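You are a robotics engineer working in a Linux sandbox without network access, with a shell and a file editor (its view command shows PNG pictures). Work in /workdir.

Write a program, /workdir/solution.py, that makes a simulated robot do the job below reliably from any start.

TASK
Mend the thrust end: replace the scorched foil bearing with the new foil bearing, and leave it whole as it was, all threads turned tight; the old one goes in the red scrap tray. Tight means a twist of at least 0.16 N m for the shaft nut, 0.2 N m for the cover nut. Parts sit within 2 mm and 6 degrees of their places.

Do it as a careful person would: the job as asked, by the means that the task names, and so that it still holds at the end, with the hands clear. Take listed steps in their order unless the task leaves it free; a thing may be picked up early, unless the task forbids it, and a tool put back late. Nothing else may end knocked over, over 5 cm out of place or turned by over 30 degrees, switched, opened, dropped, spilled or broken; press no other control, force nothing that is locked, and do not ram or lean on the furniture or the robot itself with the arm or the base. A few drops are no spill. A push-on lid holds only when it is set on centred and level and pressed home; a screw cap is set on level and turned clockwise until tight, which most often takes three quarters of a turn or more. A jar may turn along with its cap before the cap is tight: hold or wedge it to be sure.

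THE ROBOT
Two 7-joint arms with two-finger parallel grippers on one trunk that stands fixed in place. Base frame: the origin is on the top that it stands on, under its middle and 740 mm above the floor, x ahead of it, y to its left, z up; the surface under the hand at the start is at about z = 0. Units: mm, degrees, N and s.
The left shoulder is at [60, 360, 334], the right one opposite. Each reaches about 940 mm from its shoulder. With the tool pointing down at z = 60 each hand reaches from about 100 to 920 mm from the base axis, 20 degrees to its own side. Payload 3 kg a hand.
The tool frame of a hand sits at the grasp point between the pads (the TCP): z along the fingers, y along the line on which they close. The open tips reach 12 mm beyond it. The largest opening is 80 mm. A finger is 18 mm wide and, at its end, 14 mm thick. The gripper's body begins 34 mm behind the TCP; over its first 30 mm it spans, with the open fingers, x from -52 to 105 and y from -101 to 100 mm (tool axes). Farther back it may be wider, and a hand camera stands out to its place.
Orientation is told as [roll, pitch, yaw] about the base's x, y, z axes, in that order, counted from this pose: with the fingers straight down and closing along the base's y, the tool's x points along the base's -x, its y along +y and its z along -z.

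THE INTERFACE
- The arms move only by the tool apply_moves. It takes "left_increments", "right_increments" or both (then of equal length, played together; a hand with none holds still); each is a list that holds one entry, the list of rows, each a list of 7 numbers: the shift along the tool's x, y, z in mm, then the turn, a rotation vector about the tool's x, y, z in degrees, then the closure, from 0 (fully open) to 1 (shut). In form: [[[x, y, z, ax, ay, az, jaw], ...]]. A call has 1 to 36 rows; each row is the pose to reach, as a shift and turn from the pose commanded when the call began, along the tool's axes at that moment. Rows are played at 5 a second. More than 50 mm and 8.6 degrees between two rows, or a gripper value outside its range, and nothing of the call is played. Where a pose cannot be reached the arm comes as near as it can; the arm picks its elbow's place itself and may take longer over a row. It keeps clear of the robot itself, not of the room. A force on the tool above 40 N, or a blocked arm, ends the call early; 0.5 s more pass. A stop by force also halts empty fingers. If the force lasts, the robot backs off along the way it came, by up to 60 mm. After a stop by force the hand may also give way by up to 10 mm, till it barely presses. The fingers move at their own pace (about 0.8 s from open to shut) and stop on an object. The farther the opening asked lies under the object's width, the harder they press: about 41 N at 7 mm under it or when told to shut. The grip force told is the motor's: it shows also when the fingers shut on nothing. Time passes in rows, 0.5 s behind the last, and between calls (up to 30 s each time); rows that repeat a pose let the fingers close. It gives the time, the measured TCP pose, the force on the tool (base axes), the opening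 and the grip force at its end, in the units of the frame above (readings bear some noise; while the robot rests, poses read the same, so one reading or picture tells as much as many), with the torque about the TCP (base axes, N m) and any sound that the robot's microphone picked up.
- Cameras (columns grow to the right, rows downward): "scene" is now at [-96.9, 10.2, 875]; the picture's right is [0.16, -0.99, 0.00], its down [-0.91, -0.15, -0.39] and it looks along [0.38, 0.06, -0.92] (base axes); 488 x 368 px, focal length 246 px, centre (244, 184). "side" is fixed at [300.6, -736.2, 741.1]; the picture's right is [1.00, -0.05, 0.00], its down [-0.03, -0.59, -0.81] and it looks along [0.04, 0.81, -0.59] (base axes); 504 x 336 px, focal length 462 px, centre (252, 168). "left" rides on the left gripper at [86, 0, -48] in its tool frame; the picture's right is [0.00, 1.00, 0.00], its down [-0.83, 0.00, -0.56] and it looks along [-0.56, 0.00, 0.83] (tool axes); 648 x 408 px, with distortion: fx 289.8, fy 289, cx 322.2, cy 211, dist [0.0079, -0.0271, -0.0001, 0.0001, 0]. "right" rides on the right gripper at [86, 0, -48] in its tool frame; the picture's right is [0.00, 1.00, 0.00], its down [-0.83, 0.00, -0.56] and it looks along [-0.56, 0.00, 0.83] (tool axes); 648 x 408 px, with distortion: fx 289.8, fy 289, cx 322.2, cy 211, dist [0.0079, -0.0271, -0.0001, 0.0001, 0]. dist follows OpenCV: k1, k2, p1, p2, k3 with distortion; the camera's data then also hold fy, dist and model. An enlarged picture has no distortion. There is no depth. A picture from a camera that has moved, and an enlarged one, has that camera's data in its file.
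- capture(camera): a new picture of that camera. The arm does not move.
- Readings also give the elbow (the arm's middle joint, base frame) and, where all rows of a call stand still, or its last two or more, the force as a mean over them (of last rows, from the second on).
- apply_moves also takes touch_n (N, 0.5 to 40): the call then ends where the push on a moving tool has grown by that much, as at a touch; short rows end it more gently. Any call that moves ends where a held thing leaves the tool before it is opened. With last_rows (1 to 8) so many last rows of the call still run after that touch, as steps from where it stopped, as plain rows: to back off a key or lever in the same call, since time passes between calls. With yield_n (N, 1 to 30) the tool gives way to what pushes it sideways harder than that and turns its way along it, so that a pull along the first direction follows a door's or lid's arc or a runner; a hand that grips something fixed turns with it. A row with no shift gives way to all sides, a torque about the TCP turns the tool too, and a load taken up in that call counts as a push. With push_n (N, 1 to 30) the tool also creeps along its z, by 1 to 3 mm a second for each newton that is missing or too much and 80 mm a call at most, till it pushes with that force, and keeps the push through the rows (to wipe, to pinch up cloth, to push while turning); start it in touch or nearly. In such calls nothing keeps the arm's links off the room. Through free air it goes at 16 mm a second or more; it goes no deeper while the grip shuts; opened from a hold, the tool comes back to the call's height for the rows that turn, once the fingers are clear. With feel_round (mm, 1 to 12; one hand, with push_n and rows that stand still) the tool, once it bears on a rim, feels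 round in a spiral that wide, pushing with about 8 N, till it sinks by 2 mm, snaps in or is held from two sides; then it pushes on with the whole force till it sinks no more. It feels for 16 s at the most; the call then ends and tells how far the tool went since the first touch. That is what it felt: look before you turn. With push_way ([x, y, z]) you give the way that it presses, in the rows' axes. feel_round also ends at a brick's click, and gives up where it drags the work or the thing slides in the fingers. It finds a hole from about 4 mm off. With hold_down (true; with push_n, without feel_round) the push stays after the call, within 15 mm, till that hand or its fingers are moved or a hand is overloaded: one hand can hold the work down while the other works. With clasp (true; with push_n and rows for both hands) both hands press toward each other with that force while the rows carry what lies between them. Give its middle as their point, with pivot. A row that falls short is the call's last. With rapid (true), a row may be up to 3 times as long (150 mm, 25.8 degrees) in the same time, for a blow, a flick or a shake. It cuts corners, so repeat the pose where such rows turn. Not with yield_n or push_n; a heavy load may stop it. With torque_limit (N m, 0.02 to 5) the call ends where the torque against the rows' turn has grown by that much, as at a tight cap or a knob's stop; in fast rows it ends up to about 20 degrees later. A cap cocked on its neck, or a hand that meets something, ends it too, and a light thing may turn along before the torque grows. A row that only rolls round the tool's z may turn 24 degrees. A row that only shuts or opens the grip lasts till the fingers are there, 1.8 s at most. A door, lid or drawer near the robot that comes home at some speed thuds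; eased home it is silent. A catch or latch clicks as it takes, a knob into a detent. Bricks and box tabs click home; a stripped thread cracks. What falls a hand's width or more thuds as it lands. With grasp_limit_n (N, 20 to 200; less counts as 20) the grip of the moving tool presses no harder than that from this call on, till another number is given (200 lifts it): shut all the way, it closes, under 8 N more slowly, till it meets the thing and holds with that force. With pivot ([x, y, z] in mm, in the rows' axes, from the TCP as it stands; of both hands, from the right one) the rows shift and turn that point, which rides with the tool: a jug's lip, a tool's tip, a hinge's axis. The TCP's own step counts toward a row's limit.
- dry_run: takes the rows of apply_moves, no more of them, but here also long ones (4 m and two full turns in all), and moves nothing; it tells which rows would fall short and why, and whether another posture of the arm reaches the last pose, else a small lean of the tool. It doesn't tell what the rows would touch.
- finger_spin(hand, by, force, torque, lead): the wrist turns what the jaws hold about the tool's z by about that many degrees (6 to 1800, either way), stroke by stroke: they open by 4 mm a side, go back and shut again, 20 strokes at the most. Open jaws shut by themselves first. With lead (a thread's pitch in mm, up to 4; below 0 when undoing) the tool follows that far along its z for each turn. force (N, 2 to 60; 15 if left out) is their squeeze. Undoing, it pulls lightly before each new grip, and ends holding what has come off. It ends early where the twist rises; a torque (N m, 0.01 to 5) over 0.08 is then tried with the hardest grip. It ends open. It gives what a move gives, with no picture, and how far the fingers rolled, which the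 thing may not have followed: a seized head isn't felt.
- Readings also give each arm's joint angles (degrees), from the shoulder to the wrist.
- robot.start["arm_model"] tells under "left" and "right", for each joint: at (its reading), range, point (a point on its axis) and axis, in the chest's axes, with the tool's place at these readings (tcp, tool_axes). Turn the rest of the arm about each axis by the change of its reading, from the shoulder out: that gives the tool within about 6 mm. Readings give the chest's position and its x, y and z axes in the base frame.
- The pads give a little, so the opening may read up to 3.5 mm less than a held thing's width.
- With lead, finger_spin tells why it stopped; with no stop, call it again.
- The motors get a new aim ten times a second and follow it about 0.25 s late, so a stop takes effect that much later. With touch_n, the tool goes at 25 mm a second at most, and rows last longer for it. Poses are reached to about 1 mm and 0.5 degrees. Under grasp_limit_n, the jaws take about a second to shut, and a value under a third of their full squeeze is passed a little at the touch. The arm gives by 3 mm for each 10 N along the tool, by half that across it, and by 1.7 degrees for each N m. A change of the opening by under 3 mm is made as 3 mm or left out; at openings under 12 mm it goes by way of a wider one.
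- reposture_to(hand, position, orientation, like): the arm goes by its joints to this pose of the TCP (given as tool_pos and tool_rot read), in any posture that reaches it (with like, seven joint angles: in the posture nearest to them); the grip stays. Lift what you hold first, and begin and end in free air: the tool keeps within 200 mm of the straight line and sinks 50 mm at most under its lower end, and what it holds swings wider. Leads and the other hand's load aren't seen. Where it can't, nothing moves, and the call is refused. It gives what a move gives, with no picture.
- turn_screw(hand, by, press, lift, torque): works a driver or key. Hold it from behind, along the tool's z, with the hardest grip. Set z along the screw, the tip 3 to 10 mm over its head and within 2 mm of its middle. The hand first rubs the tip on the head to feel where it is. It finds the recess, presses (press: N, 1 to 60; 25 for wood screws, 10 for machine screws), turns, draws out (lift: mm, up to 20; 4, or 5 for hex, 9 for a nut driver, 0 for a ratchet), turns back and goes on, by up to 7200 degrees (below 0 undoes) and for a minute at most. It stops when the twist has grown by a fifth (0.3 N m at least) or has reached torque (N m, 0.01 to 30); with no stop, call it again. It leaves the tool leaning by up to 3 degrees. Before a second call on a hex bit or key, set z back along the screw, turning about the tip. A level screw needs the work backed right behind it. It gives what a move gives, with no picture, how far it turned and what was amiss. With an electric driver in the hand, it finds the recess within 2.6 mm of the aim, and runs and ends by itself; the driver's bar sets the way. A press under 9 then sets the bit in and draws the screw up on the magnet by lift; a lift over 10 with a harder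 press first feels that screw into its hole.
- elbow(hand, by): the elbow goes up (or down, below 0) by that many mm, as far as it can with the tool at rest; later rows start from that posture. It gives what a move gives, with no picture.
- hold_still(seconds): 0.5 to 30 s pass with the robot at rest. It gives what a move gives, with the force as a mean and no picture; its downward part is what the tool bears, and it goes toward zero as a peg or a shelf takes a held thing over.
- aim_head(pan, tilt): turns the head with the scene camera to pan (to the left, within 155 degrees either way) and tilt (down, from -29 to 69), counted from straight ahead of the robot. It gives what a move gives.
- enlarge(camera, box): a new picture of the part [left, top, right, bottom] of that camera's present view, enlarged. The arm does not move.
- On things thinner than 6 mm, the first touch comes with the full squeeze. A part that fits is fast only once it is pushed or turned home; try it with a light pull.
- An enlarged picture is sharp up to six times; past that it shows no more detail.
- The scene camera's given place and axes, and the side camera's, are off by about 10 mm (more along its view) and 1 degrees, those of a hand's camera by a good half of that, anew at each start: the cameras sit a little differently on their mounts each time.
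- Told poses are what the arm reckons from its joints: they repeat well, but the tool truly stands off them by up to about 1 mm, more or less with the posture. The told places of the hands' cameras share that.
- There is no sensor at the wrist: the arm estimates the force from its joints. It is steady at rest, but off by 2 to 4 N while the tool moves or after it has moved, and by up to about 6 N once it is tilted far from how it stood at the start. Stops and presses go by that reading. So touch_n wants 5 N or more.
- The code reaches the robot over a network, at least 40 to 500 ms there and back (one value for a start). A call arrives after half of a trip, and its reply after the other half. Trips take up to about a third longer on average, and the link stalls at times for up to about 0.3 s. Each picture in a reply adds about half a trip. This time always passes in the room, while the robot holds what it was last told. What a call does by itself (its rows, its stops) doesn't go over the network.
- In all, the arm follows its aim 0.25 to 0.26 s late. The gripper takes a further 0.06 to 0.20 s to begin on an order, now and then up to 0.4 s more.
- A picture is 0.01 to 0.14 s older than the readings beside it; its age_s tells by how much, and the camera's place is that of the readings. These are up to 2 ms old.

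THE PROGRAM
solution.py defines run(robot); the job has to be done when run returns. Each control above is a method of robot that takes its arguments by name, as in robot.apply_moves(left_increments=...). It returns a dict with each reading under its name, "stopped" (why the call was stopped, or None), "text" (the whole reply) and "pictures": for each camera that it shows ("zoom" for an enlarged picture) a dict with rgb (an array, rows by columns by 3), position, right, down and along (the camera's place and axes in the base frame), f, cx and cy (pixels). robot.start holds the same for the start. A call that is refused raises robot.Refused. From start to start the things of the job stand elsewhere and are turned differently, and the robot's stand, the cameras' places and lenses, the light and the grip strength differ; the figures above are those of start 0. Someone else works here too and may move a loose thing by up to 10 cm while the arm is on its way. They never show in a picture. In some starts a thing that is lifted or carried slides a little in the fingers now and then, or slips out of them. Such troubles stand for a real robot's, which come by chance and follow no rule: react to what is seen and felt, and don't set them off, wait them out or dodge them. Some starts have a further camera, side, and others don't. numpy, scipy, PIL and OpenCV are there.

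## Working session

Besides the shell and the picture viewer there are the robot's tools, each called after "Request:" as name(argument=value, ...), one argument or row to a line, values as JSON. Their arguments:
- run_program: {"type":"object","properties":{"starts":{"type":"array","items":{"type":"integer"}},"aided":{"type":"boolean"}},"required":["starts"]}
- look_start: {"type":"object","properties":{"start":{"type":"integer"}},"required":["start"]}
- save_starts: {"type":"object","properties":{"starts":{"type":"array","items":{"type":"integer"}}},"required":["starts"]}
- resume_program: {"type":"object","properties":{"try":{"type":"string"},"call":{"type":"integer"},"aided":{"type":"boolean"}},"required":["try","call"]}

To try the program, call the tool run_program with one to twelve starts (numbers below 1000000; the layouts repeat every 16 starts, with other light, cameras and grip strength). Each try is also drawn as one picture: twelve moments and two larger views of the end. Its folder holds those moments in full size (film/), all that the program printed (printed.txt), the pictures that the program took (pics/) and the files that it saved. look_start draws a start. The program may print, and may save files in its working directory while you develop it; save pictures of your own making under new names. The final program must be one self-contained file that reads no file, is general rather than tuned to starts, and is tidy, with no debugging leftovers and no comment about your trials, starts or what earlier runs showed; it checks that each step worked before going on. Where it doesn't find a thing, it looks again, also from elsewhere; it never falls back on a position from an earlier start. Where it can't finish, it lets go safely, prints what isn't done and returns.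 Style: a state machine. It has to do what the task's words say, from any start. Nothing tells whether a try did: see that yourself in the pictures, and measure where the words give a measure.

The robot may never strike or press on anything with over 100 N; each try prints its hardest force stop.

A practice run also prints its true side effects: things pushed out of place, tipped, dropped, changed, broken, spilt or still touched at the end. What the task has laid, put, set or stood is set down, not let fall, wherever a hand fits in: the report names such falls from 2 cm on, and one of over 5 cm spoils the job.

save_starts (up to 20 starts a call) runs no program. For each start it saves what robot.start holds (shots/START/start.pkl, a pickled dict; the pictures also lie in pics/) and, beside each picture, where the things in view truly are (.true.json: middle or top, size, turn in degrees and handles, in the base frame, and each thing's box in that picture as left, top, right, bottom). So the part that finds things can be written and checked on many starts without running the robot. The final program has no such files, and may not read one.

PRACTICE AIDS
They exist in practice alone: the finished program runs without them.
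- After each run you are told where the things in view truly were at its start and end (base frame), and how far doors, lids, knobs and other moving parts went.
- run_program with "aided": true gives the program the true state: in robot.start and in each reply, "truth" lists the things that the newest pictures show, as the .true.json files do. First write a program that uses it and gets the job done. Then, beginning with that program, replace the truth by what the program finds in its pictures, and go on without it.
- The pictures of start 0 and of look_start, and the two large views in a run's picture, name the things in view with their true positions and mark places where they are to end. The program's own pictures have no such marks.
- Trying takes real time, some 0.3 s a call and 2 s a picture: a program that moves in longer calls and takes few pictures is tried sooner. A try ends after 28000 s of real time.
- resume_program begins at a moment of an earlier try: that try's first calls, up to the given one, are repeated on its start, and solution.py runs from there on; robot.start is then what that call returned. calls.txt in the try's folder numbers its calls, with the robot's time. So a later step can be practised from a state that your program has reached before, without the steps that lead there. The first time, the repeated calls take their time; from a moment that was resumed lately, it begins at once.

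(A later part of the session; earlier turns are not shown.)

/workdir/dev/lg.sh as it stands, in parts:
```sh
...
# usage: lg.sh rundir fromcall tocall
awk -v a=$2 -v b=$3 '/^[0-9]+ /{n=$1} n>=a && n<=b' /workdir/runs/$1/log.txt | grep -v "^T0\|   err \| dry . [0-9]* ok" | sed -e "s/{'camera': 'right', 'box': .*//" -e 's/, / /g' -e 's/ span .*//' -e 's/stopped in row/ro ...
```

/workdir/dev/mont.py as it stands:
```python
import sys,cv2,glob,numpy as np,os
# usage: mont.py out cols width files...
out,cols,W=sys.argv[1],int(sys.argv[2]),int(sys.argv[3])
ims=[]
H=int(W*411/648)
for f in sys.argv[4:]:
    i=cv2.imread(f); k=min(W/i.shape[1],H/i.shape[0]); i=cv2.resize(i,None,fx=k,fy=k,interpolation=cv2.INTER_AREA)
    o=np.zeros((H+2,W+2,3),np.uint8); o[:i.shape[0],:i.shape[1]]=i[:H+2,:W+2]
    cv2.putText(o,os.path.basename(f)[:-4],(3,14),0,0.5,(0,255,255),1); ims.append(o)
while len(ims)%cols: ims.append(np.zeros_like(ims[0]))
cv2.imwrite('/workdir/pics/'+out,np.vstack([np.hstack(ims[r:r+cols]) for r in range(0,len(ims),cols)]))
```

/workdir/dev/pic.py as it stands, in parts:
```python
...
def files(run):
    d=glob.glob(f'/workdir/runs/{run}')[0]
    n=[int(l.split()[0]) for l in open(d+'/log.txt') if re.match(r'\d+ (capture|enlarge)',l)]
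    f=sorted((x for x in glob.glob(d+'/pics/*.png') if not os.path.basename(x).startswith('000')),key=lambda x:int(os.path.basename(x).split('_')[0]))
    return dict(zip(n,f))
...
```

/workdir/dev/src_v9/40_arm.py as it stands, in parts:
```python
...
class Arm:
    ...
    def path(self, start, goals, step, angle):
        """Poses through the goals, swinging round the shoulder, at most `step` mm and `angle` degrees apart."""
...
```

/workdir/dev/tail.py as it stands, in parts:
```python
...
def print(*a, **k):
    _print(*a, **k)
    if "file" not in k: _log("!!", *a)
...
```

Request:
run_program(
  starts=[119,120,121,122,123,124,125,126,127,128,129,130],
)

```text
start 119: the program ran to its end; ended at 1018 s after 569 calls; force stops 1, the hardest at 40 N; side effects: none; picture: runs/034_start119/film.png
truly, at the start (base frame, mm): new foil bearing middle [123.0, 151.0, 15.0], turned 60.0 degrees; thrust cover middle [260.0, -30.0, 110.0], turned -90.0 degrees; cover nut middle [260.0, 23.0, 135.0], turned -90.0 degrees; cover nut middle [260.0, -83.0, 135.0], turned -90.0 degrees; thrust scrap top [250.0, 290.0, 4.0], turned -90.0 degrees; leaflet middle [494.0, -35.0, 133.0], turned -102.0 degrees
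truly, at the end (base frame, mm): new foil bearing middle [260.0, -30.0, 69.0], turned 70.0 degrees; thrust cover middle [260.0, -30.0, 110.0], turned -90.0 degrees; cover nut middle [260.0, 23.0, 136.0], turned 121.0 degrees; cover nut middle [260.0, -83.0, 135.0], turned 158.0 degrees; scorched foil bearing middle [251.0, 290.0, 19.0], turned -80.0 degrees; thrust scrap top [250.0, 290.0, 4.0], turned -90.0 degrees; leaflet middle [494.0, -35.0, 133.0], turned -102.0 degrees; size fifty lip seal middle [75.0, -230.0, 5.0], turned -79.0 degrees; red scrap tray middle [250.0, 290.0, 18.0], turned -90.0 degrees
the shaft nut holds 0.16 N m
the right cover nut holds 0.2 N m
the left cover nut holds 0.2 N m
The bearing is replaced and the thrust end is whole.
t 1018.1 real 1055 calls 569

start 120: the program ran to its end; ended at 1441 s after 677 calls; force stops 1, the hardest at 40 N; side effects: none; picture: runs/034_start120/film.png
truly, at the start (base frame, mm): new foil bearing middle [255.0, -188.0, 15.0], turned 33.0 degrees; thrust cover middle [260.0, -30.0, 110.0], turned -90.0 degrees; cover nut middle [260.0, 23.0, 135.0], turned -90.0 degrees; cover nut middle [260.0, -83.0, 135.0], turned -90.0 degrees; thrust scrap top [250.0, 290.0, 4.0], turned -90.0 degrees; leaflet middle [561.0, -31.0, 133.0], turned -86.0 degrees
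truly, at the end (base frame, mm): new foil bearing middle [260.0, -30.0, 69.0], turned -21.0 degrees; thrust cover middle [260.0, -30.0, 110.0], turned -90.0 degrees; cover nut middle [260.0, 23.0, 136.0], turned 42.0 degrees; cover nut middle [260.0, -83.0, 135.0], turned -132.0 degrees; scorched foil bearing middle [254.0, 287.0, 19.0], turned 0.0 degrees; thrust scrap top [250.0, 290.0, 4.0], turned -90.0 degrees; leaflet middle [561.0, -31.0, 133.0], turned -86.0 degrees; size fifty lip seal middle [75.0, -230.0, 5.0], turned -79.0 degrees; red scrap tray middle [250.0, 290.0, 18.0], turned -90.0 degrees
stow (shaft nut): the held thing left the tool
stow (new bearing): the held thing left the tool
stow (new bearing): the force on the tool passed its limit at 40 N
the shaft nut holds 0.16 N m
the right cover nut holds 0.2 N m
the left cover nut holds 0.2 N m
The bearing is replaced and the thrust end is whole.
t 1440.8 real 1344 calls 677

start 121: the program ran to its end; ended at 1216 s after 535 calls; force stops 0; side effects: none; picture: runs/034_start121/film.png
truly, at the start (base frame, mm): new foil bearing middle [223.0, 107.0, 15.0], turned -119.0 degrees; thrust cover middle [310.0, -30.0, 110.0], turned -90.0 degrees; cover nut middle [310.0, 23.0, 135.0], turned -90.0 degrees; cover nut middle [310.0, -83.0, 135.0], turned -90.0 degrees; thrust scrap top [346.0, 134.0, 4.0], turned 102.0 degrees; leaflet middle [614.0, -18.0, 133.0], turned -95.0 degrees; red scrap tray middle [346.0, 134.0, 18.0], turned 102.0 degrees
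truly, at the end (base frame, mm): new foil bearing middle [310.0, -30.0, 69.0], turned -157.0 degrees; thrust cover middle [310.0, -30.0, 110.0], turned -90.0 degrees; cover nut middle [310.0, 23.0, 136.0], turned 25.0 degrees; cover nut middle [310.0, -83.0, 135.0], turned 57.0 degrees; scorched foil bearing middle [346.0, 132.0, 19.0], turned -90.0 degrees; thrust scrap top [346.0, 134.0, 4.0], turned 102.0 degrees; red scrap tray middle [346.0, 134.0, 18.0], turned 102.0 degrees; leaflet middle [614.0, -18.0, 133.0], turned -95.0 degrees; size fifty lip seal middle [125.0, -230.0, 5.0], turned -79.0 degrees
fetch (new bearing): it is not where it was
the shaft nut holds 0.16 N m
the right cover nut holds 0.2 N m
the left cover nut holds 0.2 N m
The bearing is replaced and the thrust end is whole.
t 1215.4 real 1142 calls 535

start 122: the program ran to its end; ended at 1106 s after 567 calls; force stops 2, the hardest at 40 N; side effects: none; picture: runs/034_start122/film.png
truly, at the start (base frame, mm): new foil bearing middle [178.0, 190.0, 15.0], turned -164.0 degrees; thrust cover middle [310.0, 20.0, 110.0], turned -90.0 degrees; cover nut middle [310.0, 73.0, 135.0], turned -90.0 degrees; cover nut middle [310.0, -33.0, 135.0], turned -90.0 degrees; thrust scrap top [300.0, 340.0, 4.0], turned -90.0 degrees; leaflet middle [535.0, 120.0, 133.0], turned -94.0 degrees; red scrap tray middle [300.0, 340.0, 18.0], turned -90.0 degrees
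truly, at the end (base frame, mm): new foil bearing middle [310.0, 20.0, 69.0], turned -100.0 degrees; thrust cover middle [309.0, 20.0, 110.0], turned -90.0 degrees; cover nut middle [310.0, 73.0, 136.0], turned 4.0 degrees; cover nut middle [310.0, -33.0, 135.0], turned 125.0 degrees; scorched foil bearing middle [299.0, 341.0, 19.0], turned 0.0 degrees; thrust scrap top [300.0, 340.0, 4.0], turned -90.0 degrees; leaflet middle [535.0, 120.0, 133.0], turned -94.0 degrees; size fifty lip seal middle [125.0, -180.0, 5.0], turned -79.0 degrees; red scrap tray middle [300.0, 340.0, 18.0], turned -90.0 degrees
fetch (new bearing): it is not where it was
seat (runner): the force on the tool passed its limit at 40 N
the shaft nut holds 0.16 N m
the right cover nut holds 0.2 N m
the left cover nut holds 0.2 N m
The bearing is replaced and the thrust end is whole.
t 1106.1 real 1112 calls 567

start 123: the program ran to its end; ended at 1156 s after 575 calls; force stops 0; side effects: none; picture: runs/034_start123/film.png
truly, at the start (base frame, mm): new foil bearing middle [154.0, 126.0, 15.0], turned 170.0 degrees; thrust cover middle [310.0, 120.0, 110.0], turned -90.0 degrees; cover nut middle [310.0, 173.0, 135.0], turned -90.0 degrees; cover nut middle [310.0, 67.0, 135.0], turned -90.0 degrees; thrust scrap top [300.0, 440.0, 4.0], turned -90.0 degrees; leaflet middle [585.0, 173.0, 133.0], turned -100.0 degrees; red scrap tray middle [300.0, 440.0, 18.0], turned -90.0 degrees
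truly, at the end (base frame, mm): new foil bearing middle [310.0, 120.0, 69.0], turned 164.0 degrees; thrust cover middle [310.0, 120.0, 110.0], turned -90.0 degrees; cover nut middle [310.0, 173.0, 136.0], turned 8.0 degrees; cover nut middle [310.0, 67.0, 135.0], turned -109.0 degrees; scorched foil bearing middle [292.0, 451.0, 19.0], turned -106.0 degrees; thrust scrap top [300.0, 440.0, 4.0], turned -90.0 degrees; leaflet middle [585.0, 173.0, 133.0], turned -100.0 degrees; size fifty lip seal middle [125.0, -80.0, 5.0], turned -79.0 degrees; red scrap tray middle [300.0, 440.0, 18.0], turned -90.0 degrees
stow (right cover nut): the held thing left the tool
stow (left cover nut): the held thing left the tool
the shaft nut holds 0.16 N m
the right cover nut holds 0.2 N m
the left cover nut holds 0.2 N m
The bearing is replaced and the thrust end is whole.
t 1156.2 real 1116 calls 575

start 124: the program ran to its end; ended at 975 s after 470 calls; force stops 0; side effects: none; picture: runs/034_start124/film.png
truly, at the start (base frame, mm): new foil bearing middle [308.0, 138.0, 15.0], turned 103.0 degrees; thrust cover middle [260.0, -30.0, 110.0], turned -90.0 degrees; cover nut middle [260.0, 23.0, 135.0], turned -90.0 degrees; cover nut middle [260.0, -83.0, 135.0], turned -90.0 degrees; thrust scrap top [171.0, 156.0, 4.0], turned 53.0 degrees; leaflet middle [527.0, -144.0, 133.0], turned -99.0 degrees
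truly, at the end (base frame, mm): new foil bearing middle [260.0, -30.0, 69.0], turned 107.0 degrees; thrust cover middle [260.0, -30.0, 110.0], turned -90.0 degrees; cover nut middle [260.0, 23.0, 136.0], turned -28.0 degrees; cover nut middle [260.0, -83.0, 135.0], turned -57.0 degrees; scorched foil bearing middle [158.0, 157.0, 19.0], turned 40.0 degrees; thrust scrap top [171.0, 156.0, 4.0], turned 53.0 degrees; leaflet middle [527.0, -144.0, 133.0], turned -99.0 degrees; red scrap tray middle [171.0, 156.0, 18.0], turned 53.0 degrees; size fifty lip seal middle [75.0, -230.0, 5.0], turned -79.0 degrees
the shaft nut holds 0.16 N m
the right cover nut holds 0.2 N m
the left cover nut holds 0.2 N m
The bearing is replaced and the thrust end is whole.
t 974.7 real 999 calls 470

start 125: the program ran to its end; ended at 1178 s after 509 calls; force stops 1, the hardest at 40 N; side effects: none; picture: runs/034_start125/film.png
truly, at the start (base frame, mm): new foil bearing middle [298.0, 170.0, 15.0], turned -23.0 degrees; thrust cover middle [260.0, -30.0, 110.0], turned -90.0 degrees; cover nut middle [260.0, 23.0, 135.0], turned -90.0 degrees; cover nut middle [260.0, -83.0, 135.0], turned -90.0 degrees; thrust scrap top [133.0, 194.0, 4.0], turned 42.0 degrees; leaflet middle [568.0, -164.0, 133.0], turned -80.0 degrees
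truly, at the end (base frame, mm): new foil bearing middle [260.0, -30.0, 69.0], turned 18.0 degrees; thrust cover middle [261.0, -30.0, 110.0], turned -90.0 degrees; cover nut middle [260.0, 23.0, 136.0], turned -20.0 degrees; cover nut middle [260.0, -83.0, 135.0], turned -24.0 degrees; scorched foil bearing middle [133.0, 191.0, 19.0], turned -50.0 degrees; thrust scrap top [133.0, 194.0, 4.0], turned 42.0 degrees; red scrap tray middle [133.0, 194.0, 18.0], turned 42.0 degrees; leaflet middle [568.0, -164.0, 133.0], turned -80.0 degrees; size fifty lip seal middle [75.0, -230.0, 5.0], turned -79.0 degrees
the shaft nut holds 0.16 N m
tighten (right cover nut): the force on the tool passed its limit at 40 N
the right cover nut holds 0.2 N m
the left cover nut holds 0.2 N m
The bearing is replaced and the thrust end is whole.
t 1177.9 real 1118 calls 509

start 126: the program ran to its end; ended at 1254 s after 618 calls; force stops 1, the hardest at 48 N; side effects: none; picture: runs/034_start126/film.png
truly, at the start (base frame, mm): new foil bearing middle [282.0, -89.0, 15.0], turned -100.0 degrees; thrust cover middle [310.0, 20.0, 110.0], turned -90.0 degrees; cover nut middle [310.0, 73.0, 135.0], turned -90.0 degrees; cover nut middle [310.0, -33.0, 135.0], turned -90.0 degrees; thrust scrap top [254.0, 215.0, 4.0], turned -97.0 degrees; leaflet middle [569.0, -44.0, 133.0], turned -80.0 degrees
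truly, at the end (base frame, mm): new foil bearing middle [310.0, 20.0, 69.0], turned -67.0 degrees; thrust cover middle [310.0, 20.0, 110.0], turned -90.0 degrees; cover nut middle [310.0, 73.0, 136.0], turned 33.0 degrees; cover nut middle [310.0, -33.0, 135.0], turned -122.0 degrees; scorched foil bearing middle [254.0, 213.0, 19.0], turned 2.0 degrees; thrust scrap top [254.0, 215.0, 4.0], turned -97.0 degrees; leaflet middle [569.0, -44.0, 133.0], turned -80.0 degrees; red scrap tray middle [254.0, 215.0, 18.0], turned -97.0 degrees; size fifty lip seal middle [125.0, -180.0, 5.0], turned -79.0 degrees
fetch (shaft nut): the force on the tool passed its limit at 48 N
the shaft nut holds 0.16 N m
fetch (cover): it is not where it was
fetch (cover): the fingers met something on the way down
fetch (cover): the fingers met something on the way down
the right cover nut holds 0.2 N m
the left cover nut holds 0.2 N m
The bearing is replaced and the thrust end is whole.
t 1254.0 real 1238 calls 618

start 127: the program ran to its end; ended at 1034 s after 630 calls; force stops 0; side effects: none; picture: runs/034_start127/film.png
truly, at the start (base frame, mm): new foil bearing middle [105.0, 204.0, 15.0], turned 105.0 degrees; thrust cover middle [310.0, 20.0, 110.0], turned -90.0 degrees; cover nut middle [310.0, 73.0, 135.0], turned -90.0 degrees; cover nut middle [310.0, -33.0, 135.0], turned -90.0 degrees; thrust scrap top [300.0, 340.0, 4.0], turned -90.0 degrees; leaflet middle [604.0, -29.0, 133.0], turned -96.0 degrees
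truly, at the end (base frame, mm): new foil bearing middle [310.0, 20.0, 69.0], turned -146.0 degrees; thrust cover middle [310.0, 20.0, 110.0], turned -90.0 degrees; cover nut middle [310.0, 73.0, 136.0], turned 32.0 degrees; cover nut middle [310.0, -33.0, 135.0], turned 150.0 degrees; scorched foil bearing middle [302.0, 340.0, 19.0], turned -80.0 degrees; thrust scrap top [300.0, 340.0, 4.0], turned -90.0 degrees; leaflet middle [604.0, -29.0, 133.0], turned -96.0 degrees; size fifty lip seal middle [125.0, -180.0, 5.0], turned -79.0 degrees; red scrap tray middle [300.0, 340.0, 18.0], turned -90.0 degrees
the shaft nut holds 0.16 N m
the right cover nut holds 0.2 N m
the left cover nut holds 0.2 N m
The bearing is replaced and the thrust end is whole.
t 1033.9 real 1079 calls 630

start 128: the program ran to its end; ended at 1250 s after 613 calls; force stops 0; side effects: none; picture: runs/034_start128/film.png
truly, at the start (base frame, mm): new foil bearing middle [301.0, -141.0, 15.0], turned 56.0 degrees; thrust cover middle [260.0, -30.0, 110.0], turned -90.0 degrees; cover nut middle [260.0, 23.0, 135.0], turned -90.0 degrees; cover nut middle [260.0, -83.0, 135.0], turned -90.0 degrees; thrust scrap top [205.0, 213.0, 4.0], turned -76.0 degrees; leaflet middle [552.0, 11.0, 133.0], turned -92.0 degrees
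truly, at the end (base frame, mm): new foil bearing middle [260.0, -29.0, 69.0], turned 91.0 degrees; thrust cover middle [260.0, -30.0, 110.0], turned -90.0 degrees; cover nut middle [260.0, 23.0, 136.0], turned 24.0 degrees; cover nut middle [260.0, -83.0, 135.0], turned 78.0 degrees; scorched foil bearing middle [197.0, 220.0, 19.0], turned -67.0 degrees; thrust scrap top [205.0, 213.0, 4.0], turned -76.0 degrees; leaflet middle [552.0, 11.0, 133.0], turned -92.0 degrees; red scrap tray middle [205.0, 213.0, 18.0], turned -76.0 degrees; size fifty lip seal middle [75.0, -230.0, 5.0], turned -79.0 degrees
stow (shaft nut): the held thing left the tool
the shaft nut holds 0.16 N m
seat (right cover nut): the held thing left the tool
the right cover nut holds 0.2 N m
the left cover nut holds 0.2 N m
The bearing is replaced and the thrust end is whole.
t 1250.3 real 1202 calls 613

start 129: the program ran to its end; ended at 1099 s after 497 calls; force stops 0; side effects: none; picture: runs/034_start129/film.png
truly, at the start (base frame, mm): new foil bearing middle [155.0, 93.0, 15.0], turned -50.0 degrees; thrust cover middle [310.0, 20.0, 110.0], turned -90.0 degrees; cover nut middle [310.0, 73.0, 135.0], turned -90.0 degrees; cover nut middle [310.0, -33.0, 135.0], turned -90.0 degrees; thrust scrap top [300.0, 340.0, 4.0], turned -90.0 degrees; leaflet middle [616.0, 35.0, 133.0], turned -94.0 degrees; red scrap tray middle [300.0, 340.0, 18.0], turned -90.0 degrees
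truly, at the end (base frame, mm): new foil bearing middle [310.0, 20.0, 69.0], turned -60.0 degrees; thrust cover middle [311.0, 20.0, 110.0], turned -90.0 degrees; cover nut middle [310.0, 73.0, 136.0], turned 6.0 degrees; cover nut middle [310.0, -33.0, 136.0], turned 10.0 degrees; scorched foil bearing middle [301.0, 339.0, 19.0], turned -79.0 degrees; thrust scrap top [300.0, 340.0, 4.0], turned -90.0 degrees; leaflet middle [616.0, 35.0, 133.0], turned -94.0 degrees; size fifty lip seal middle [125.0, -180.0, 5.0], turned -79.0 degrees; red scrap tray middle [300.0, 340.0, 18.0], turned -90.0 degrees
the shaft nut holds 0.16 N m
seat (cover): the held thing left the tool
the right cover nut holds 0.2 N m
the left cover nut holds 0.2 N m
The bearing is replaced and the thrust end is whole.
t 1098.6 real 1068 calls 497

start 130: the program ran to its end; ended at 930 s after 468 calls; force stops 0; side effects: none; picture: runs/034_start130/film.png
truly, at the start (base frame, mm): new foil bearing middle [117.0, 48.0, 15.0], turned -20.0 degrees; thrust cover middle [260.0, -30.0, 110.0], turned -90.0 degrees; cover nut middle [260.0, 23.0, 135.0], turned -90.0 degrees; cover nut middle [260.0, -83.0, 135.0], turned -90.0 degrees; thrust scrap top [250.0, 290.0, 4.0], turned -90.0 degrees; leaflet middle [549.0, -28.0, 133.0], turned -94.0 degrees; red scrap tray middle [250.0, 290.0, 18.0], turned -90.0 degrees
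truly, at the end (base frame, mm): new foil bearing middle [260.0, -30.0, 69.0], turned -43.0 degrees; thrust cover middle [261.0, -30.0, 110.0], turned -90.0 degrees; cover nut middle [260.0, 23.0, 136.0], turned 2.0 degrees; cover nut middle [260.0, -83.0, 136.0], turned 15.0 degrees; scorched foil bearing middle [252.0, 289.0, 19.0], turned -70.0 degrees; thrust scrap top [250.0, 290.0, 4.0], turned -90.0 degrees; leaflet middle [549.0, -28.0, 133.0], turned -94.0 degrees; size fifty lip seal middle [75.0, -230.0, 5.0], turned -79.0 degrees; red scrap tray middle [250.0, 290.0, 18.0], turned -90.0 degrees
the shaft nut holds 0.16 N m
the right cover nut holds 0.2 N m
the left cover nut holds 0.2 N m
The bearing is replaced and the thrust end is whole.
t 929.9 real 954 calls 468
```

```bash
cd /workdir; rm -rf dev/src_v10; cp -r dev/src dev/src_v10
f() { grep -v "   err \|dry . [0-9]* ok\| enlarge " | sed -e 's/, / /g' -e 's/ span .*//' -e 's/  */ /g' -e 's/stopped in row/row/; s/(right hand): //; s/the force on the tool changed by as much.*got./TOUCH/; s/(the readings.*one.//; s/the force on the tool passed its//' | cut -c1-${1:-190}; }
for r in 126 122 125 120; do echo "#### $r"; n=$(grep -n "^!!.*passed its limit" runs/034_start$r/log.txt | head -1 | cut -d: -f1); sed -n "$((n-11)),$((n))p" runs/034_start$r/log.txt | f; done
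echo "#### 126 cover"; n=$(grep -n "LIES cover" runs/034_start126/log.txt | head -1 | cut -d: -f1); sed -n "$n,$((n+110))p" runs/034_start126/log.txt | grep "GRASP\|LIES\|^!!\|^==\|touch_n" | f | head -30
```

```text
#### 126
 fit RUNNER [310.51 20.43 83.48] yaw -90.0 tilt 0.0 score 0.50 moved [ 0. -0.32 2.52] g1 0.1s
== FETCH shaft nut t 575.8 real 597
 GRASP right 0 [ 409.95 -319.58 14.5 -35. 0. 0. ] (14.5 25 34 0.0) 0.4s
290 t=577.9 r n=2 p [310.1 20.5 129.6] [0.1 0.0 129.8] F [0.7 1.7 -0.1] Tz -0.01 w 34.6 g 0.1 q [44 6 13 146 -3 28 -71]
291 t=584.0 r n=27 p [410.7 -319.7 104.6] [0.3 0.0 -34.9] F [-0.1 0.5 -1.2] Tz -0.03 w 34.6 g 0.0 q [12 -2 -5 165 0 17 41]
 fit SHAFT_NUT [ 409.98 -319.44 0. ] yaw -39.8 tilt 0.0 score 0.50 moved [0.02 0.14 0. ] g1 0.1s
293 t=585.7 r n=4 p [410.5 -319.6 68.5] [0.2 -0.2 -34.9] F [0.4 0.5 -0.2] Tz -0.04 w 34.6 g 0.0 ['row 4  limit at 48 N ] q [12 6 -4 164 3 10 39]
!! fetch (shaft nut):  limit at 48 N
#### 122
365 t=694.7 r n=7 {'touch_n': 8} p [310.2 21.2 105.4] [0.1 -0.2 46.0] F [-0.9 0.4 -0.3] Tz 0.03 w 23.2 g 43.9 ["row 3 TOUCH] q [34 11 21 146 -10 24 18]
 fit RUNNER [310.19 21.3 85.73] yaw 46.0 tilt 0.2 score 0.48 moved [-0. 0.04 -0.21] g1 0.1s
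367 t=700.6 r n=2 {'push_n': 8 'feel_round': 3} p [310.1 20.4 105.4] [0.1 -0.4 45.8] F [-1.5 0.4 0.7] Tz 0.02 w 23.2 g 44.1 ['the right tool went since the first touch: [-0.1 -0.8 -0.3]' 'ro
368 t=702.0 r n=7 {'touch_n': 8} p [310.2 20.5 105.4] [0.2 -0.4 45.8] F [-1.3 0.0 0.7] Tz 0.0 w 23.2 g 44.2 ["row 4 TOUCH] q [34 11 21 146 -10 23 18]
 fit RUNNER [310.17 20.72 85.39] yaw 45.8 tilt 0.4 score 0.49 moved [-0. 0.1 0.33] g1 0.1s
370 t=706.2 r n=16 {'touch_n': 24} p [310.7 20.9 102.7] [0.0 -0.6 45.6] F [-4.5 -2.7 18.2] Tz -0.34 w 23.2 g 44.5 q [35 11 20 146 -10 23 19]
371 t=707.4 r n=5 {'touch_n': 8} p [310.4 20.5 102.7] [0.0 -0.6 45.9] F [-1.1 -0.9 1.0] Tz -0.25 w 23.2 g 44.6 ["row 3 TOUCH] q [34 11 20 146 -10 23 18]
372 t=708.6 r n=2 p [310.3 20.5 102.8] [0.0 -0.6 45.9] F [-0.2 -0.2 0.4] Tz -0.21 w 40.2 g 0.1 q [34 11 20 146 -10 23 18]
373 t=709.3 r n=5 p [310.4 20.6 102.8] [0.0 -0.6 45.9] F [-0.2 -0.2 0.4] Tz -0.16 w 40.2 g 0.2 ['row 1  limit at 40 N ] q [34 11 20 146 -10 23 18]
!! seat (runner):  limit at 40 N
#### 125
 fit COVER_NUT [260.55 -83.4 128.45] yaw -89.9 tilt 0.0 score 0.43 moved [ 0. -0.08 -0.13] g1 0.1s
421 t=967.9 r n=15 p [259.9 -82.9 141.8] [-0.1 0.1 -50.8] F [-4.2 1.3 0.6] Tz 0.07 w 24.8 g 49.1 q [-14 -43 81 161 63 49 62]
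422 t=972.5 r n=15 p [261.4 -82.8 142.7] [0.2 -0.2 -110.7] F [0.6 0.9 0.2] Tz 0.05 w 33.8 g 0.1 q [28 -14 30 166 14 27 -205]
 fit COVER_NUT [260.29 -83.3 127.65] yaw -89.9 tilt 0.0 score 0.43 moved [-0. -0.36 -0.03] g1 0.1s
424 t=978.0 r n=15 p [260.4 -83.4 141.2] [0.2 0.1 -50.5] F [-2.2 1.7 -1.6] Tz 0.04 w 25.1 g 49.3 q [-14 -43 81 162 64 48 61]
425 t=982.9 r n=15 p [261.2 -83.3 142.3] [-0.2 0.0 -110.9] F [-0.3 0.9 -1.1] Tz -0.02 w 34.0 g 0.0 q [27 -14 31 166 16 27 -206]
 fit COVER_NUT [260.44 -83.35 127.56] yaw -89.9 tilt 0.0 score 0.44 moved [-0. -0.2 -0.75] g1 0.1s
427 t=985.6 r n=15 p [260.7 -82.9 142.3] [-0.2 -0.4 -153.3] F [-2.1 2.1 -0.8] Tz 0.12 w 24.8 g 48.6 ['row 5  limit at 40 N ] q [22 -14 37 166 20 27 -166]
!! tighten (right cover nut):  limit at 40 N
#### 120
379 dry r 21 right hand would fall short: row 14 15 16 17 18 19 20 21 (row 14: the arm would meet the robot's body; short by 20.0 mm and 4.0 degrees; no clear posture reaches the last pose f
381 t=812.4 r n=36 p [520.7 -440.0 74.9] [0.0 50.0 -9.9] F [-0.6 0.4 -3.6] Tz 0.27 w 48.8 g 47.8 q [-15 40 6 102 -3 89 3]
382 t=813.6 r n=2 p [520.8 -439.9 75.1] [0.0 50.0 -9.8] F [-0.6 0.6 -3.8] Tz 0.28 w 48.8 g 48.0 q [-15 40 6 102 -3 89 3]
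384 capture {'camera': 'right'}
385 t=815.8 r n=3 p [520.8 -439.8 47.6] [0.0 50.0 -9.8] F [-1.3 -0.8 -3.9] Tz 0.08 w 48.8 g 48.3 q [-15 43 6 101 -3 86 3]
386 t=820.0 r n=22 {'touch_n': 8} p [521.0 -439.9 29.4] [0.1 50.2 -9.7] F [-1.5 0.7 -2.6] Tz 0.4 w 48.8 g 48.1 ["row 17 TOUCH] q [-15 46 6 100 -3 85 3]
387 t=821.2 r n=2 p [520.9 -439.9 29.3] [0.1 50.2 -9.7] F [1.0 0.5 -2.0] Tz 0.36 w 61.8 g 0.1 ['row 1  limit at 40 N ] q [-15 46 6 100 -3 85 3]
!! stow (new bearing):  limit at 40 N
#### 126 cover
LIES cover(348,-174,35)t90?
== FETCH cover t 726.0 real 736
 GRASP right 0 [ 346.6 -137.97 39.85 92.02 -9.99 -0.35] (80 25.5 42 0.0) 5.7s
376 t=750.4 r n=24 {'touch_n': 8} p [346.4 -137.8 39.8] [-0.3 10.0 92.0] F [1.4 0.8 -0.7] Tz 0.12 w 41.6 g 0.1 q [-82 -23 134 156 34 19 -72]
== STOW cover t 753.5 real 760
384 t=763.7 r n=22 {'touch_n': 8} p [357.9 -165.7 40.3] [0.0 9.9 110.0] F [0.1 -0.5 -4.4] Tz 0.09 w 25.1 g 42.0 ["row 15 TOUCH] q [-90 -21 137 159 29 12 -90]
== SEARCH cover t 766.5 real 774
LIES cover(370,-200,35)t90?
== FETCH cover t 782.2 real 789
 GRASP right 0 [ 357.39 -164.72 39.38 -70.4 -28.26 -10.07] (80 25.5 42 0.0) 5.7s
404 t=809.4 r n=24 {'touch_n': 8} p [357.4 -163.0 67.2] [0.3 -29.8 -70.5] F [1.9 2.1 -1.7] Tz -0.04 w 42.1 g 0.1 ["row 15 TOUCH] q [-55 -42 113 154 29 31 100]
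!! fetch (cover): the fingers met something on the way down
== RECOVER cover t 809.4 real 810
== SEARCH cover t 819.5 real 816
LIES cover(370,-200,35)t90?
== FETCH cover t 827.8 real 828
 GRASP right 0 [ 357.54 -164.8 39.68 -70.39 -28.26 -10.07] (80 25.5 42 0.0) 6.0s
426 t=856.1 r n=24 {'touch_n': 8} p [357.4 -163.2 65.9] [0.1 -29.2 -70.2] F [2.8 2.0 -0.7] Tz -0.06 w 42.1 g 0.2 ["row 16 TOUCH] q [-55 -41 113 155 30 30 99]
!! fetch (cover): the fingers met something on the way down
== RECOVER cover t 856.1 real 852
```

```bash
cd /workdir; grep -n "^==\|LIES\|^!!\|fit COVER \|GRASP" runs/034_start126/log.txt | sed -e 's/ span .*//' -e 's/  */ /g' | cut -c1-130 | sed -n '24,75p'; cat dev/pic.py; ls runs/034_start126/pics | sed -n '1,200p' | tr '\n' ' ' | grep -o "2[89][0-9]_[a-z]*.png\|30[0-9]_[a-z]*.png" | tr '\n' ' '
```

```text
167:== STOW right cover nut t 162.4 real 187
180:== UNSCREW left cover nut t 179.2 real 203
223:== STOW left cover nut t 255.2 real 276
236:== LIFT_OFF cover t 272.0 real 296
242: fit COVER [309.94 20.22 70.14] yaw -90.0 tilt 0.0 score 0.45 moved [ 0. 0.33 -0.14] g1 0.1s
246:== STOW cover t 284.6 real 306
258: fit COVER [ 370.86 -199.37 0. ] yaw 90.3 tilt 0.0 score 0.52 moved [0.06 0.45 0. ] g1 0.2s
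259:== RECORD new bearing t 299.7 real 322
295:== UNSCREW shaft nut t 340.2 real 352
340:== STOW shaft nut t 417.9 real 430
354:== LIFT_OFF runner t 439.1 real 457
364:== STOW runner t 453.1 real 468
377:== LIFT_OFF scorched bearing t 469.4 real 492
388:== SCRAP scorched bearing t 488.4 real 507
401:== FETCH new bearing t 503.0 real 526
403: GRASP right 0 [282.17 -88.62 30.5 100. -0. -0. ] (30.5, 49, 62, 0.0) 0.4s
418:== SEAT new bearing t 517.8 real 538
436:== FETCH runner t 543.1 real 567
438: GRASP right 0 [ 460.48 -400.35 20.5 90. -0. 0. ] (20.5, 23.5, 40, 0.0) 0.5s
453:== SEAT runner t 558.7 real 579
466:== FETCH shaft nut t 575.8 real 597
468: GRASP right 0 [ 409.95 -319.58 14.5 -35. 0. 0. ] (14.5, 25, 34, 0.0) 0.4s
475:!! fetch (shaft nut): the force on the tool passed its limit at 48 N
476:== RECOVER shaft nut t 585.7 real 604
481:== SEARCH shaft nut t 589.2 real 606
494:LIES shaft(410,-320,8)t0?
495:== FETCH shaft nut t 598.2 real 614
497: GRASP right 0 [ 410.08 -319.68 14.5 85. -0. 0. ] (14.5, 25, 34, 0.0) 0.4s
512:== SEAT shaft nut t 614.2 real 626
524:== TIGHTEN shaft nut t 624.6 real 637
569:!! the shaft nut holds 0.16 N m
570:== FETCH cover t 706.9 real 717
572: GRASP right 0 [ 370.86 -199.37 73. 90. -0. 0. ] (73, 25.5, 42, 0.0) 0.5s
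577: fit COVER [ 367.1 -210.86 -0. ] yaw 100.8 tilt 0.0 score 0.11 moved [ -3.75 -11.49 -0. ] g1 0.2s
578:!! fetch (cover): it is not where it was
579:== RECOVER cover t 714.5 real 723
584:== SEARCH cover t 718.4 real 725
594: fit COVER [ 348.75 -213.06 33.47] yaw -179.5 tilt 88.0 score 0.39 moved [-22.1 -13.68 33.47] g126 4.6s
595: fit COVER [ 349.27 -213.8 34.64] yaw -178.0 tilt 89.8 score 0.50 moved [ 0.52 -0.74 1.17] g1 0.4s
597:LIES cover(348,-174,35)t90?
598:== FETCH cover t 726.0 real 736
600: GRASP right 0 [ 346.6 -137.97 39.85 92.02 -9.99 -0.35] (80, 25.5, 42, 0.0) 5.7s
605: fit COVER [ 348.89 -214.11 34.64] yaw 2.0 tilt 89.8 score 0.50 moved [-0.38 -0.31 0. ] g1 0.1s
609: fit COVER [ 349.03 -213.87 34.64] yaw 1.9 tilt 89.8 score 0.49 moved [0.13 0.24 0. ] g1 0.1s
615:== STOW cover t 753.5 real 760
626:== SEARCH cover t 766.5 real 774
640: fit COVER [ 382.2 -237.6 33.47] yaw -162.2 tilt 88.0 score 0.40 moved [ 12.01 -37.94 33.47] g126 4.3s
641: fit COVER [ 383.39 -237.73 34.65] yaw -160.5 tilt 89.7 score 0.50 moved [ 1.2 -0.13 1.19] g1 0.3s
643:LIES cover(370,-200,35)t90?
644:== FETCH cover t 782.2 real 789
646: GRASP right 0 [ 357.39 -164.72 39.38 -70.4 -28.26 -10.07] (80, 25.5, 42, 0.0) 5.7s
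652: fit COVER [ 383.34 -236.82 34.65] yaw 19.6 tilt 89.7 score 0.43 moved [-0.05 0.91 0. ] g1 0.2s
import sys,glob,re,subprocess,os
def files(run):
    d=glob.glob(f'/workdir/runs/{run}')[0]
    n=[int(l.split()[0]) for l in open(d+'/log.txt') if re.match(r'\d+ (capture|enlarge)',l)]
    f=sorted((x for x in glob.glob(d+'/pics/*.png') if not os.path.basename(x).startswith('000')),key=lambda x:int(os.path.basename(x).split('_')[0]))
    return dict(zip(n,f))
if __name__=='__main__':
    out=[]
    for a in sys.argv[1:]:
        if '_' in a: m=files(a)
        else: out.append(m[min(k for k in m if k>=int(a))])
    if os.path.exists('/workdir/pics/a.png'): os.remove('/workdir/pics/a.png')
    subprocess.run(['python','/workdir/dev/mont.py','a.png',str(min(4 if len(out)>9 else 3,len(out))),'400' if len(out)>9 else '480',*out])
281_right.png 288_zoom.png 292_zoom.png 294_zoom.png 302_zoom.png 306_zoom.png 
```

View /workdir/runs/034_start126/film.png

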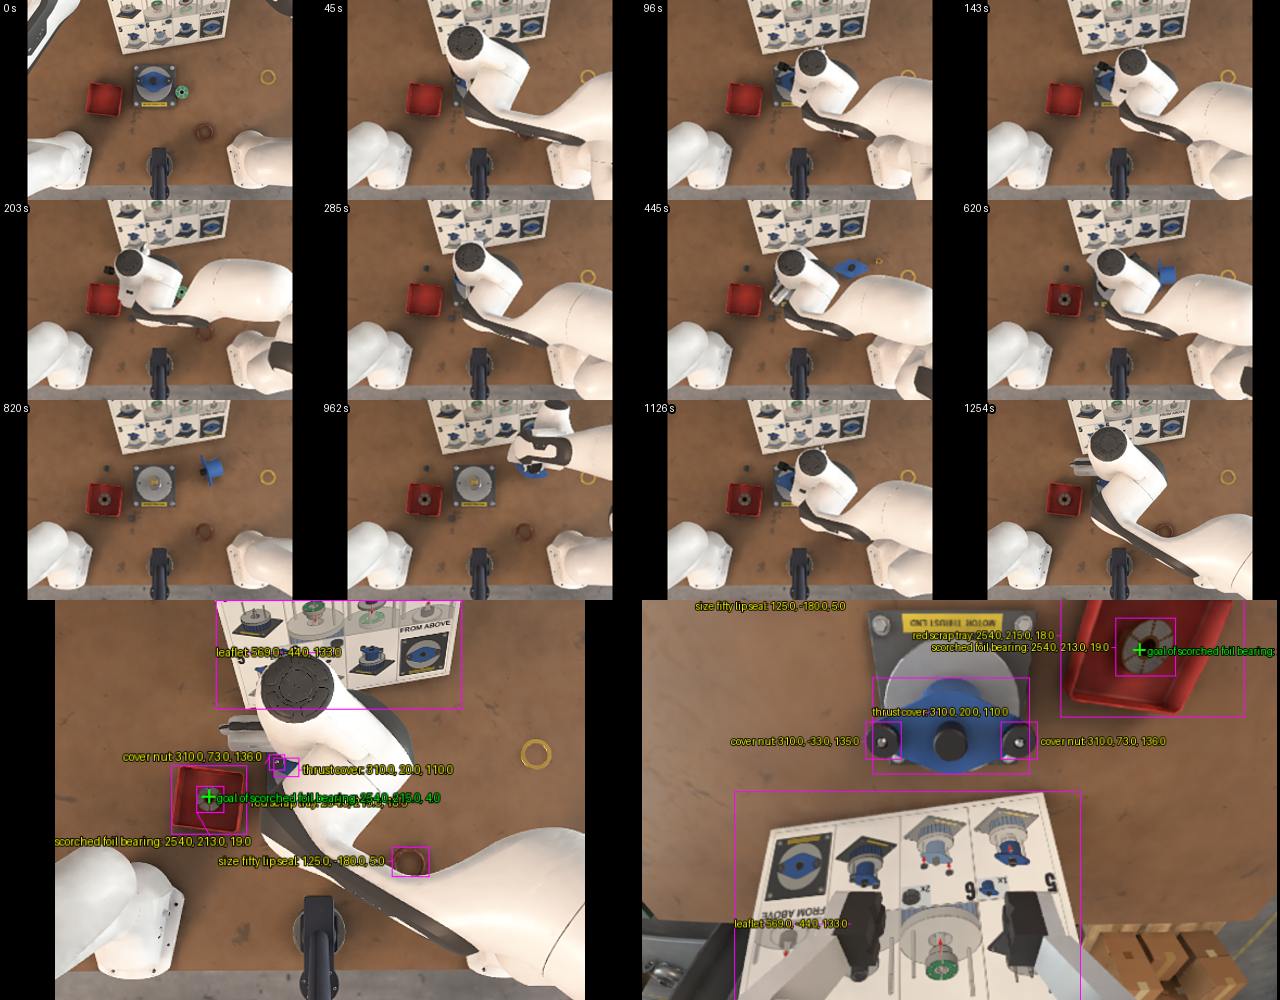

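```bash
cd /workdir; sed -n '436,512p' runs/034_start126/log.txt | grep -v "   err \|dry . [0-9]* ok" | sed -e "s/{'camera': 'right', 'box': .*//" -e 's/, / /g' -e 's/ span .*//' -e 's/  */ /g' -e 's/stopped in row/row/; s/(right hand): //; s/the force on the tool changed by as much.*got./TOUCH/; s/(the readings.*one.//; s/the force on the tool passed its//; s/Tz .* w/w/' | grep -v "fit \|enlarge" | cut -c1-170; grep -n "^29[1-4] \|^29[1-4]:" runs/034_start126/calls.txt | cut -c1-600; python3 - <<'EOF'
import sys; sys.path.insert(0,'/workdir/dev')
from pic import files
m=files('034_start126'); print({k:v.split('/')[-1] for k,v in m.items() if 215<k<315})
EOF
```

```text
== FETCH runner t 543.1 real 567
 GRASP right 0 [ 460.48 -400.35 20.5 90. -0. 0. ] (20.5 23.5 40 0.0) 0.5s
272 t=545.2 r n=2 p [310.2 20.2 108.8] [-0.3 -0.2 132.7] F [0.8 1.1 -2.2] w 40.5 g 0.1 q [45 10 11 146 -4 24 -73]
273 t=549.3 r n=17 p [478.7 -393.2 107.9] [-0.1 -0.5 92.8] F [0.9 0.1 -0.9] w 40.5 g 0.0 q [11 6 -15 153 5 22 -101]
275 t=551.7 r n=7 p [461.3 -399.8 49.2] [-0.1 -0.2 90.3] F [0.3 0.8 -0.2] w 40.5 g 0.2 q [9 16 -12 154 17 12 -108]
277 t=553.0 r n=2 p [461.3 -399.7 49.3] [-0.1 -0.2 90.3] F [0.3 0.8 -0.2] w 40.5 g 0.1 q [9 16 -12 154 17 12 -108]
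278 t=556.1 r n=12 {'touch_n': 8} p [460.7 -399.9 20.5] [-0.1 -0.2 90.2] F [-0.2 0.4 -2.3] w 40.5 g 0.0 q [5 21 -6 152 20 7 -111]
279 t=557.3 r n=2 p [460.7 -399.9 20.5] [0.0 -0.2 90.2] F [0.0 0.6 -2.2] w 23.5 g 42.2 q [5 21 -6 152 20 7 -111]
280 t=558.7 r n=4 p [460.8 -399.7 35.0] [-0.1 -0.2 90.2] F [0.2 1.2 -2.9] w 23.5 g 41.8 q [7 18 -9 153 18 9 -110]
== SEAT runner t 558.7 real 579
282 t=564.9 r n=26 p [310.4 20.8 152.6] [0.0 0.0 129.8] F [0.6 0.2 -2.7] w 23.5 g 42.2 q [44 3 12 146 -1 31 -72]
284 t=566.4 r n=3 p [310.3 20.3 142.3] [0.0 0.0 129.8] F [0.4 1.5 -3.0] w 23.5 g 41.5 q [44 4 12 146 -2 30 -72]
285 t=573.0 r n=32 {'touch_n': 8} p [309.8 20.5 104.5] [0.1 0.0 129.8] F [-0.8 1.4 0.7] w 23.5 g 41.8 ["row 30 TOUCH] q [44 10 12 146 -5 24 -69]
286 t=574.2 r n=2 p [309.8 20.5 104.4] [0.1 0.0 129.8] F [-0.5 1.5 0.4] w 40.5 g 0.0 q [44 10 12 146 -5 24 -69]
287 t=575.8 r n=5 p [310.1 20.5 129.8] [0.1 0.0 129.8] F [0.7 1.7 -0.2] w 40.5 g 0.1 q [44 6 13 146 -3 28 -71]
== FETCH shaft nut t 575.8 real 597
 GRASP right 0 [ 409.95 -319.58 14.5 -35. 0. 0. ] (14.5 25 34 0.0) 0.4s
290 t=577.9 r n=2 p [310.1 20.5 129.6] [0.1 0.0 129.8] F [0.7 1.7 -0.1] w 34.6 g 0.1 q [44 6 13 146 -3 28 -71]
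291 t=584.0 r n=27 p [410.7 -319.7 104.6] [0.3 0.0 -34.9] F [-0.1 0.5 -1.2] w 34.6 g 0.0 q [12 -2 -5 165 0 17 41]
293 t=585.7 r n=4 p [410.5 -319.6 68.5] [0.2 -0.2 -34.9] F [0.4 0.5 -0.2] w 34.6 g 0.0 ['row 4  limit at 48 N ] q [12 6 -4 164 3 10 39]
!! fetch (shaft nut):  limit at 48 N
== RECOVER shaft nut t 585.7 real 604
294 t=586.8 r n=0 {'seconds': 0.5} p [410.5 -319.6 68.8] [0.2 -0.2 -34.9] F [0.6 0.5 -0.1] w 34.6 g 0.1 q [12 6 -4 164 3 10 39]
295 t=588.0 r n=2 p [410.5 -319.6 68.8] [0.2 -0.2 -34.9] F [0.6 0.5 0.0] w 40.5 g 0.1 q [12 6 -4 164 3 10 39]
297 t=589.2 r n=2 p [410.7 -319.5 69.7] [0.2 -0.2 -34.9] F [0.8 0.7 0.0] w 40.5 g 0.0 q [12 6 -5 164 3 10 39]
== SEARCH shaft nut t 589.2 real 606
 examine [ 409.98 -319.44 7.5 ]
299 t=593.5 r n=17 p [410.4 -319.8 125.6] [0.2 -0.1 56.2] F [1.2 -0.9 -1.9] w 40.5 g 0.1 q [10 -7 -4 165 -1 22 -49]
302 t=598.2 r n=18 p [410.2 -319.8 125.0] [-0.1 -0.3 156.5] F [0.9 -0.4 0.0] w 40.5 g 0.1 q [21 -7 -15 165 -4 22 -147]
 EXAM nut 0.42 false [ 410.08 -319.68 7.5 ] 0
LIES shaft(410,-320,8)t0?
== FETCH shaft nut t 598.2 real 614
 GRASP right 0 [ 410.08 -319.68 14.5 85. -0. 0. ] (14.5 25 34 0.0) 0.4s
305 t=601.5 r n=2 p [410.1 -319.8 125.0] [-0.1 -0.3 156.5] F [0.9 -0.5 -0.1] w 34.6 g 0.1 q [21 -7 -15 165 -4 22 -147]
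306 t=605.0 r n=14 p [410.3 -319.8 104.9] [0.1 0.0 85.1] F [1.1 -0.1 -0.6] w 34.6 g 0.0 q [15 -2 -9 165 -1 18 -78]
308 t=606.8 r n=4 p [410.0 -319.4 45.5] [0.2 0.0 85.2] F [0.7 0.6 -0.3] w 34.6 g 0.1 q [13 12 -4 162 9 6 -85]
310 t=608.1 r n=2 p [409.9 -319.5 45.5] [0.2 0.0 85.1] F [0.7 0.6 -0.3] w 34.6 g 0.0 q [13 12 -4 162 9 6 -85]
311 t=611.3 r n=13 {'touch_n': 8} p [410.8 -319.4 14.7] [0.2 0.0 85.1] F [0.4 1.0 -0.2] w 34.6 g 0.0 q [9 19 0 160 10 0 -86]
312 t=612.7 r n=2 p [410.8 -319.4 14.6] [0.2 0.0 85.1] F [0.4 1.0 -0.2] w 25.1 g 41.6 q [9 19 0 160 10 0 -86]
313 t=614.2 r n=4 p [410.3 -319.6 29.5] [0.2 0.0 85.1] F [1.6 1.3 -1.9] w 25.1 g 42.4 q [11 16 -2 162 10 3 -86]
== SEAT shaft nut t 614.2 real 626
291:291 584.0 s apply_moves
292:292 584.1 s enlarge
293:293 585.7 s apply_moves
294:294 586.8 s hold_still
{219: '257_zoom.png', 226: '264_right.png', 231: '270_zoom.png', 235: '274_zoom.png', 242: '281_right.png', 248: '288_zoom.png', 252: '292_zoom.png', 254: '294_zoom.png', 261: '302_zoom.png', 265: '306_zoom.png', 270: '311_zoom.png', 274: '315_zoom.png', 276: '318_zoom.png', 283: '325_zoom.png', 288: '330_zoom.png', 292: '335_zoom.png', 300: '343_zoom.png', 303: '346_zoom.png', 307: '350_zoom.png', 309: '352_zoom.png'}
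```

```bash
cd /workdir; ls runs/034_start126/film; python3 dev/mont.py a.png 3 420 runs/034_start126/film/06_*.png runs/034_start126/film/07_*.png runs/034_start126/pics/281_right.png runs/034_start126/pics/335_zoom.png runs/034_start126/pics/343_zoom.png runs/034_start126/pics/346_zoom.png
```

```text
00_0s.png
01_45s.png
02_96s.png
03_143s.png
04_203s.png
05_285s.png
06_445s.png
07_620s.png
08_820s.png
09_962s.png
10_1126s.png
11_1254s.png
```

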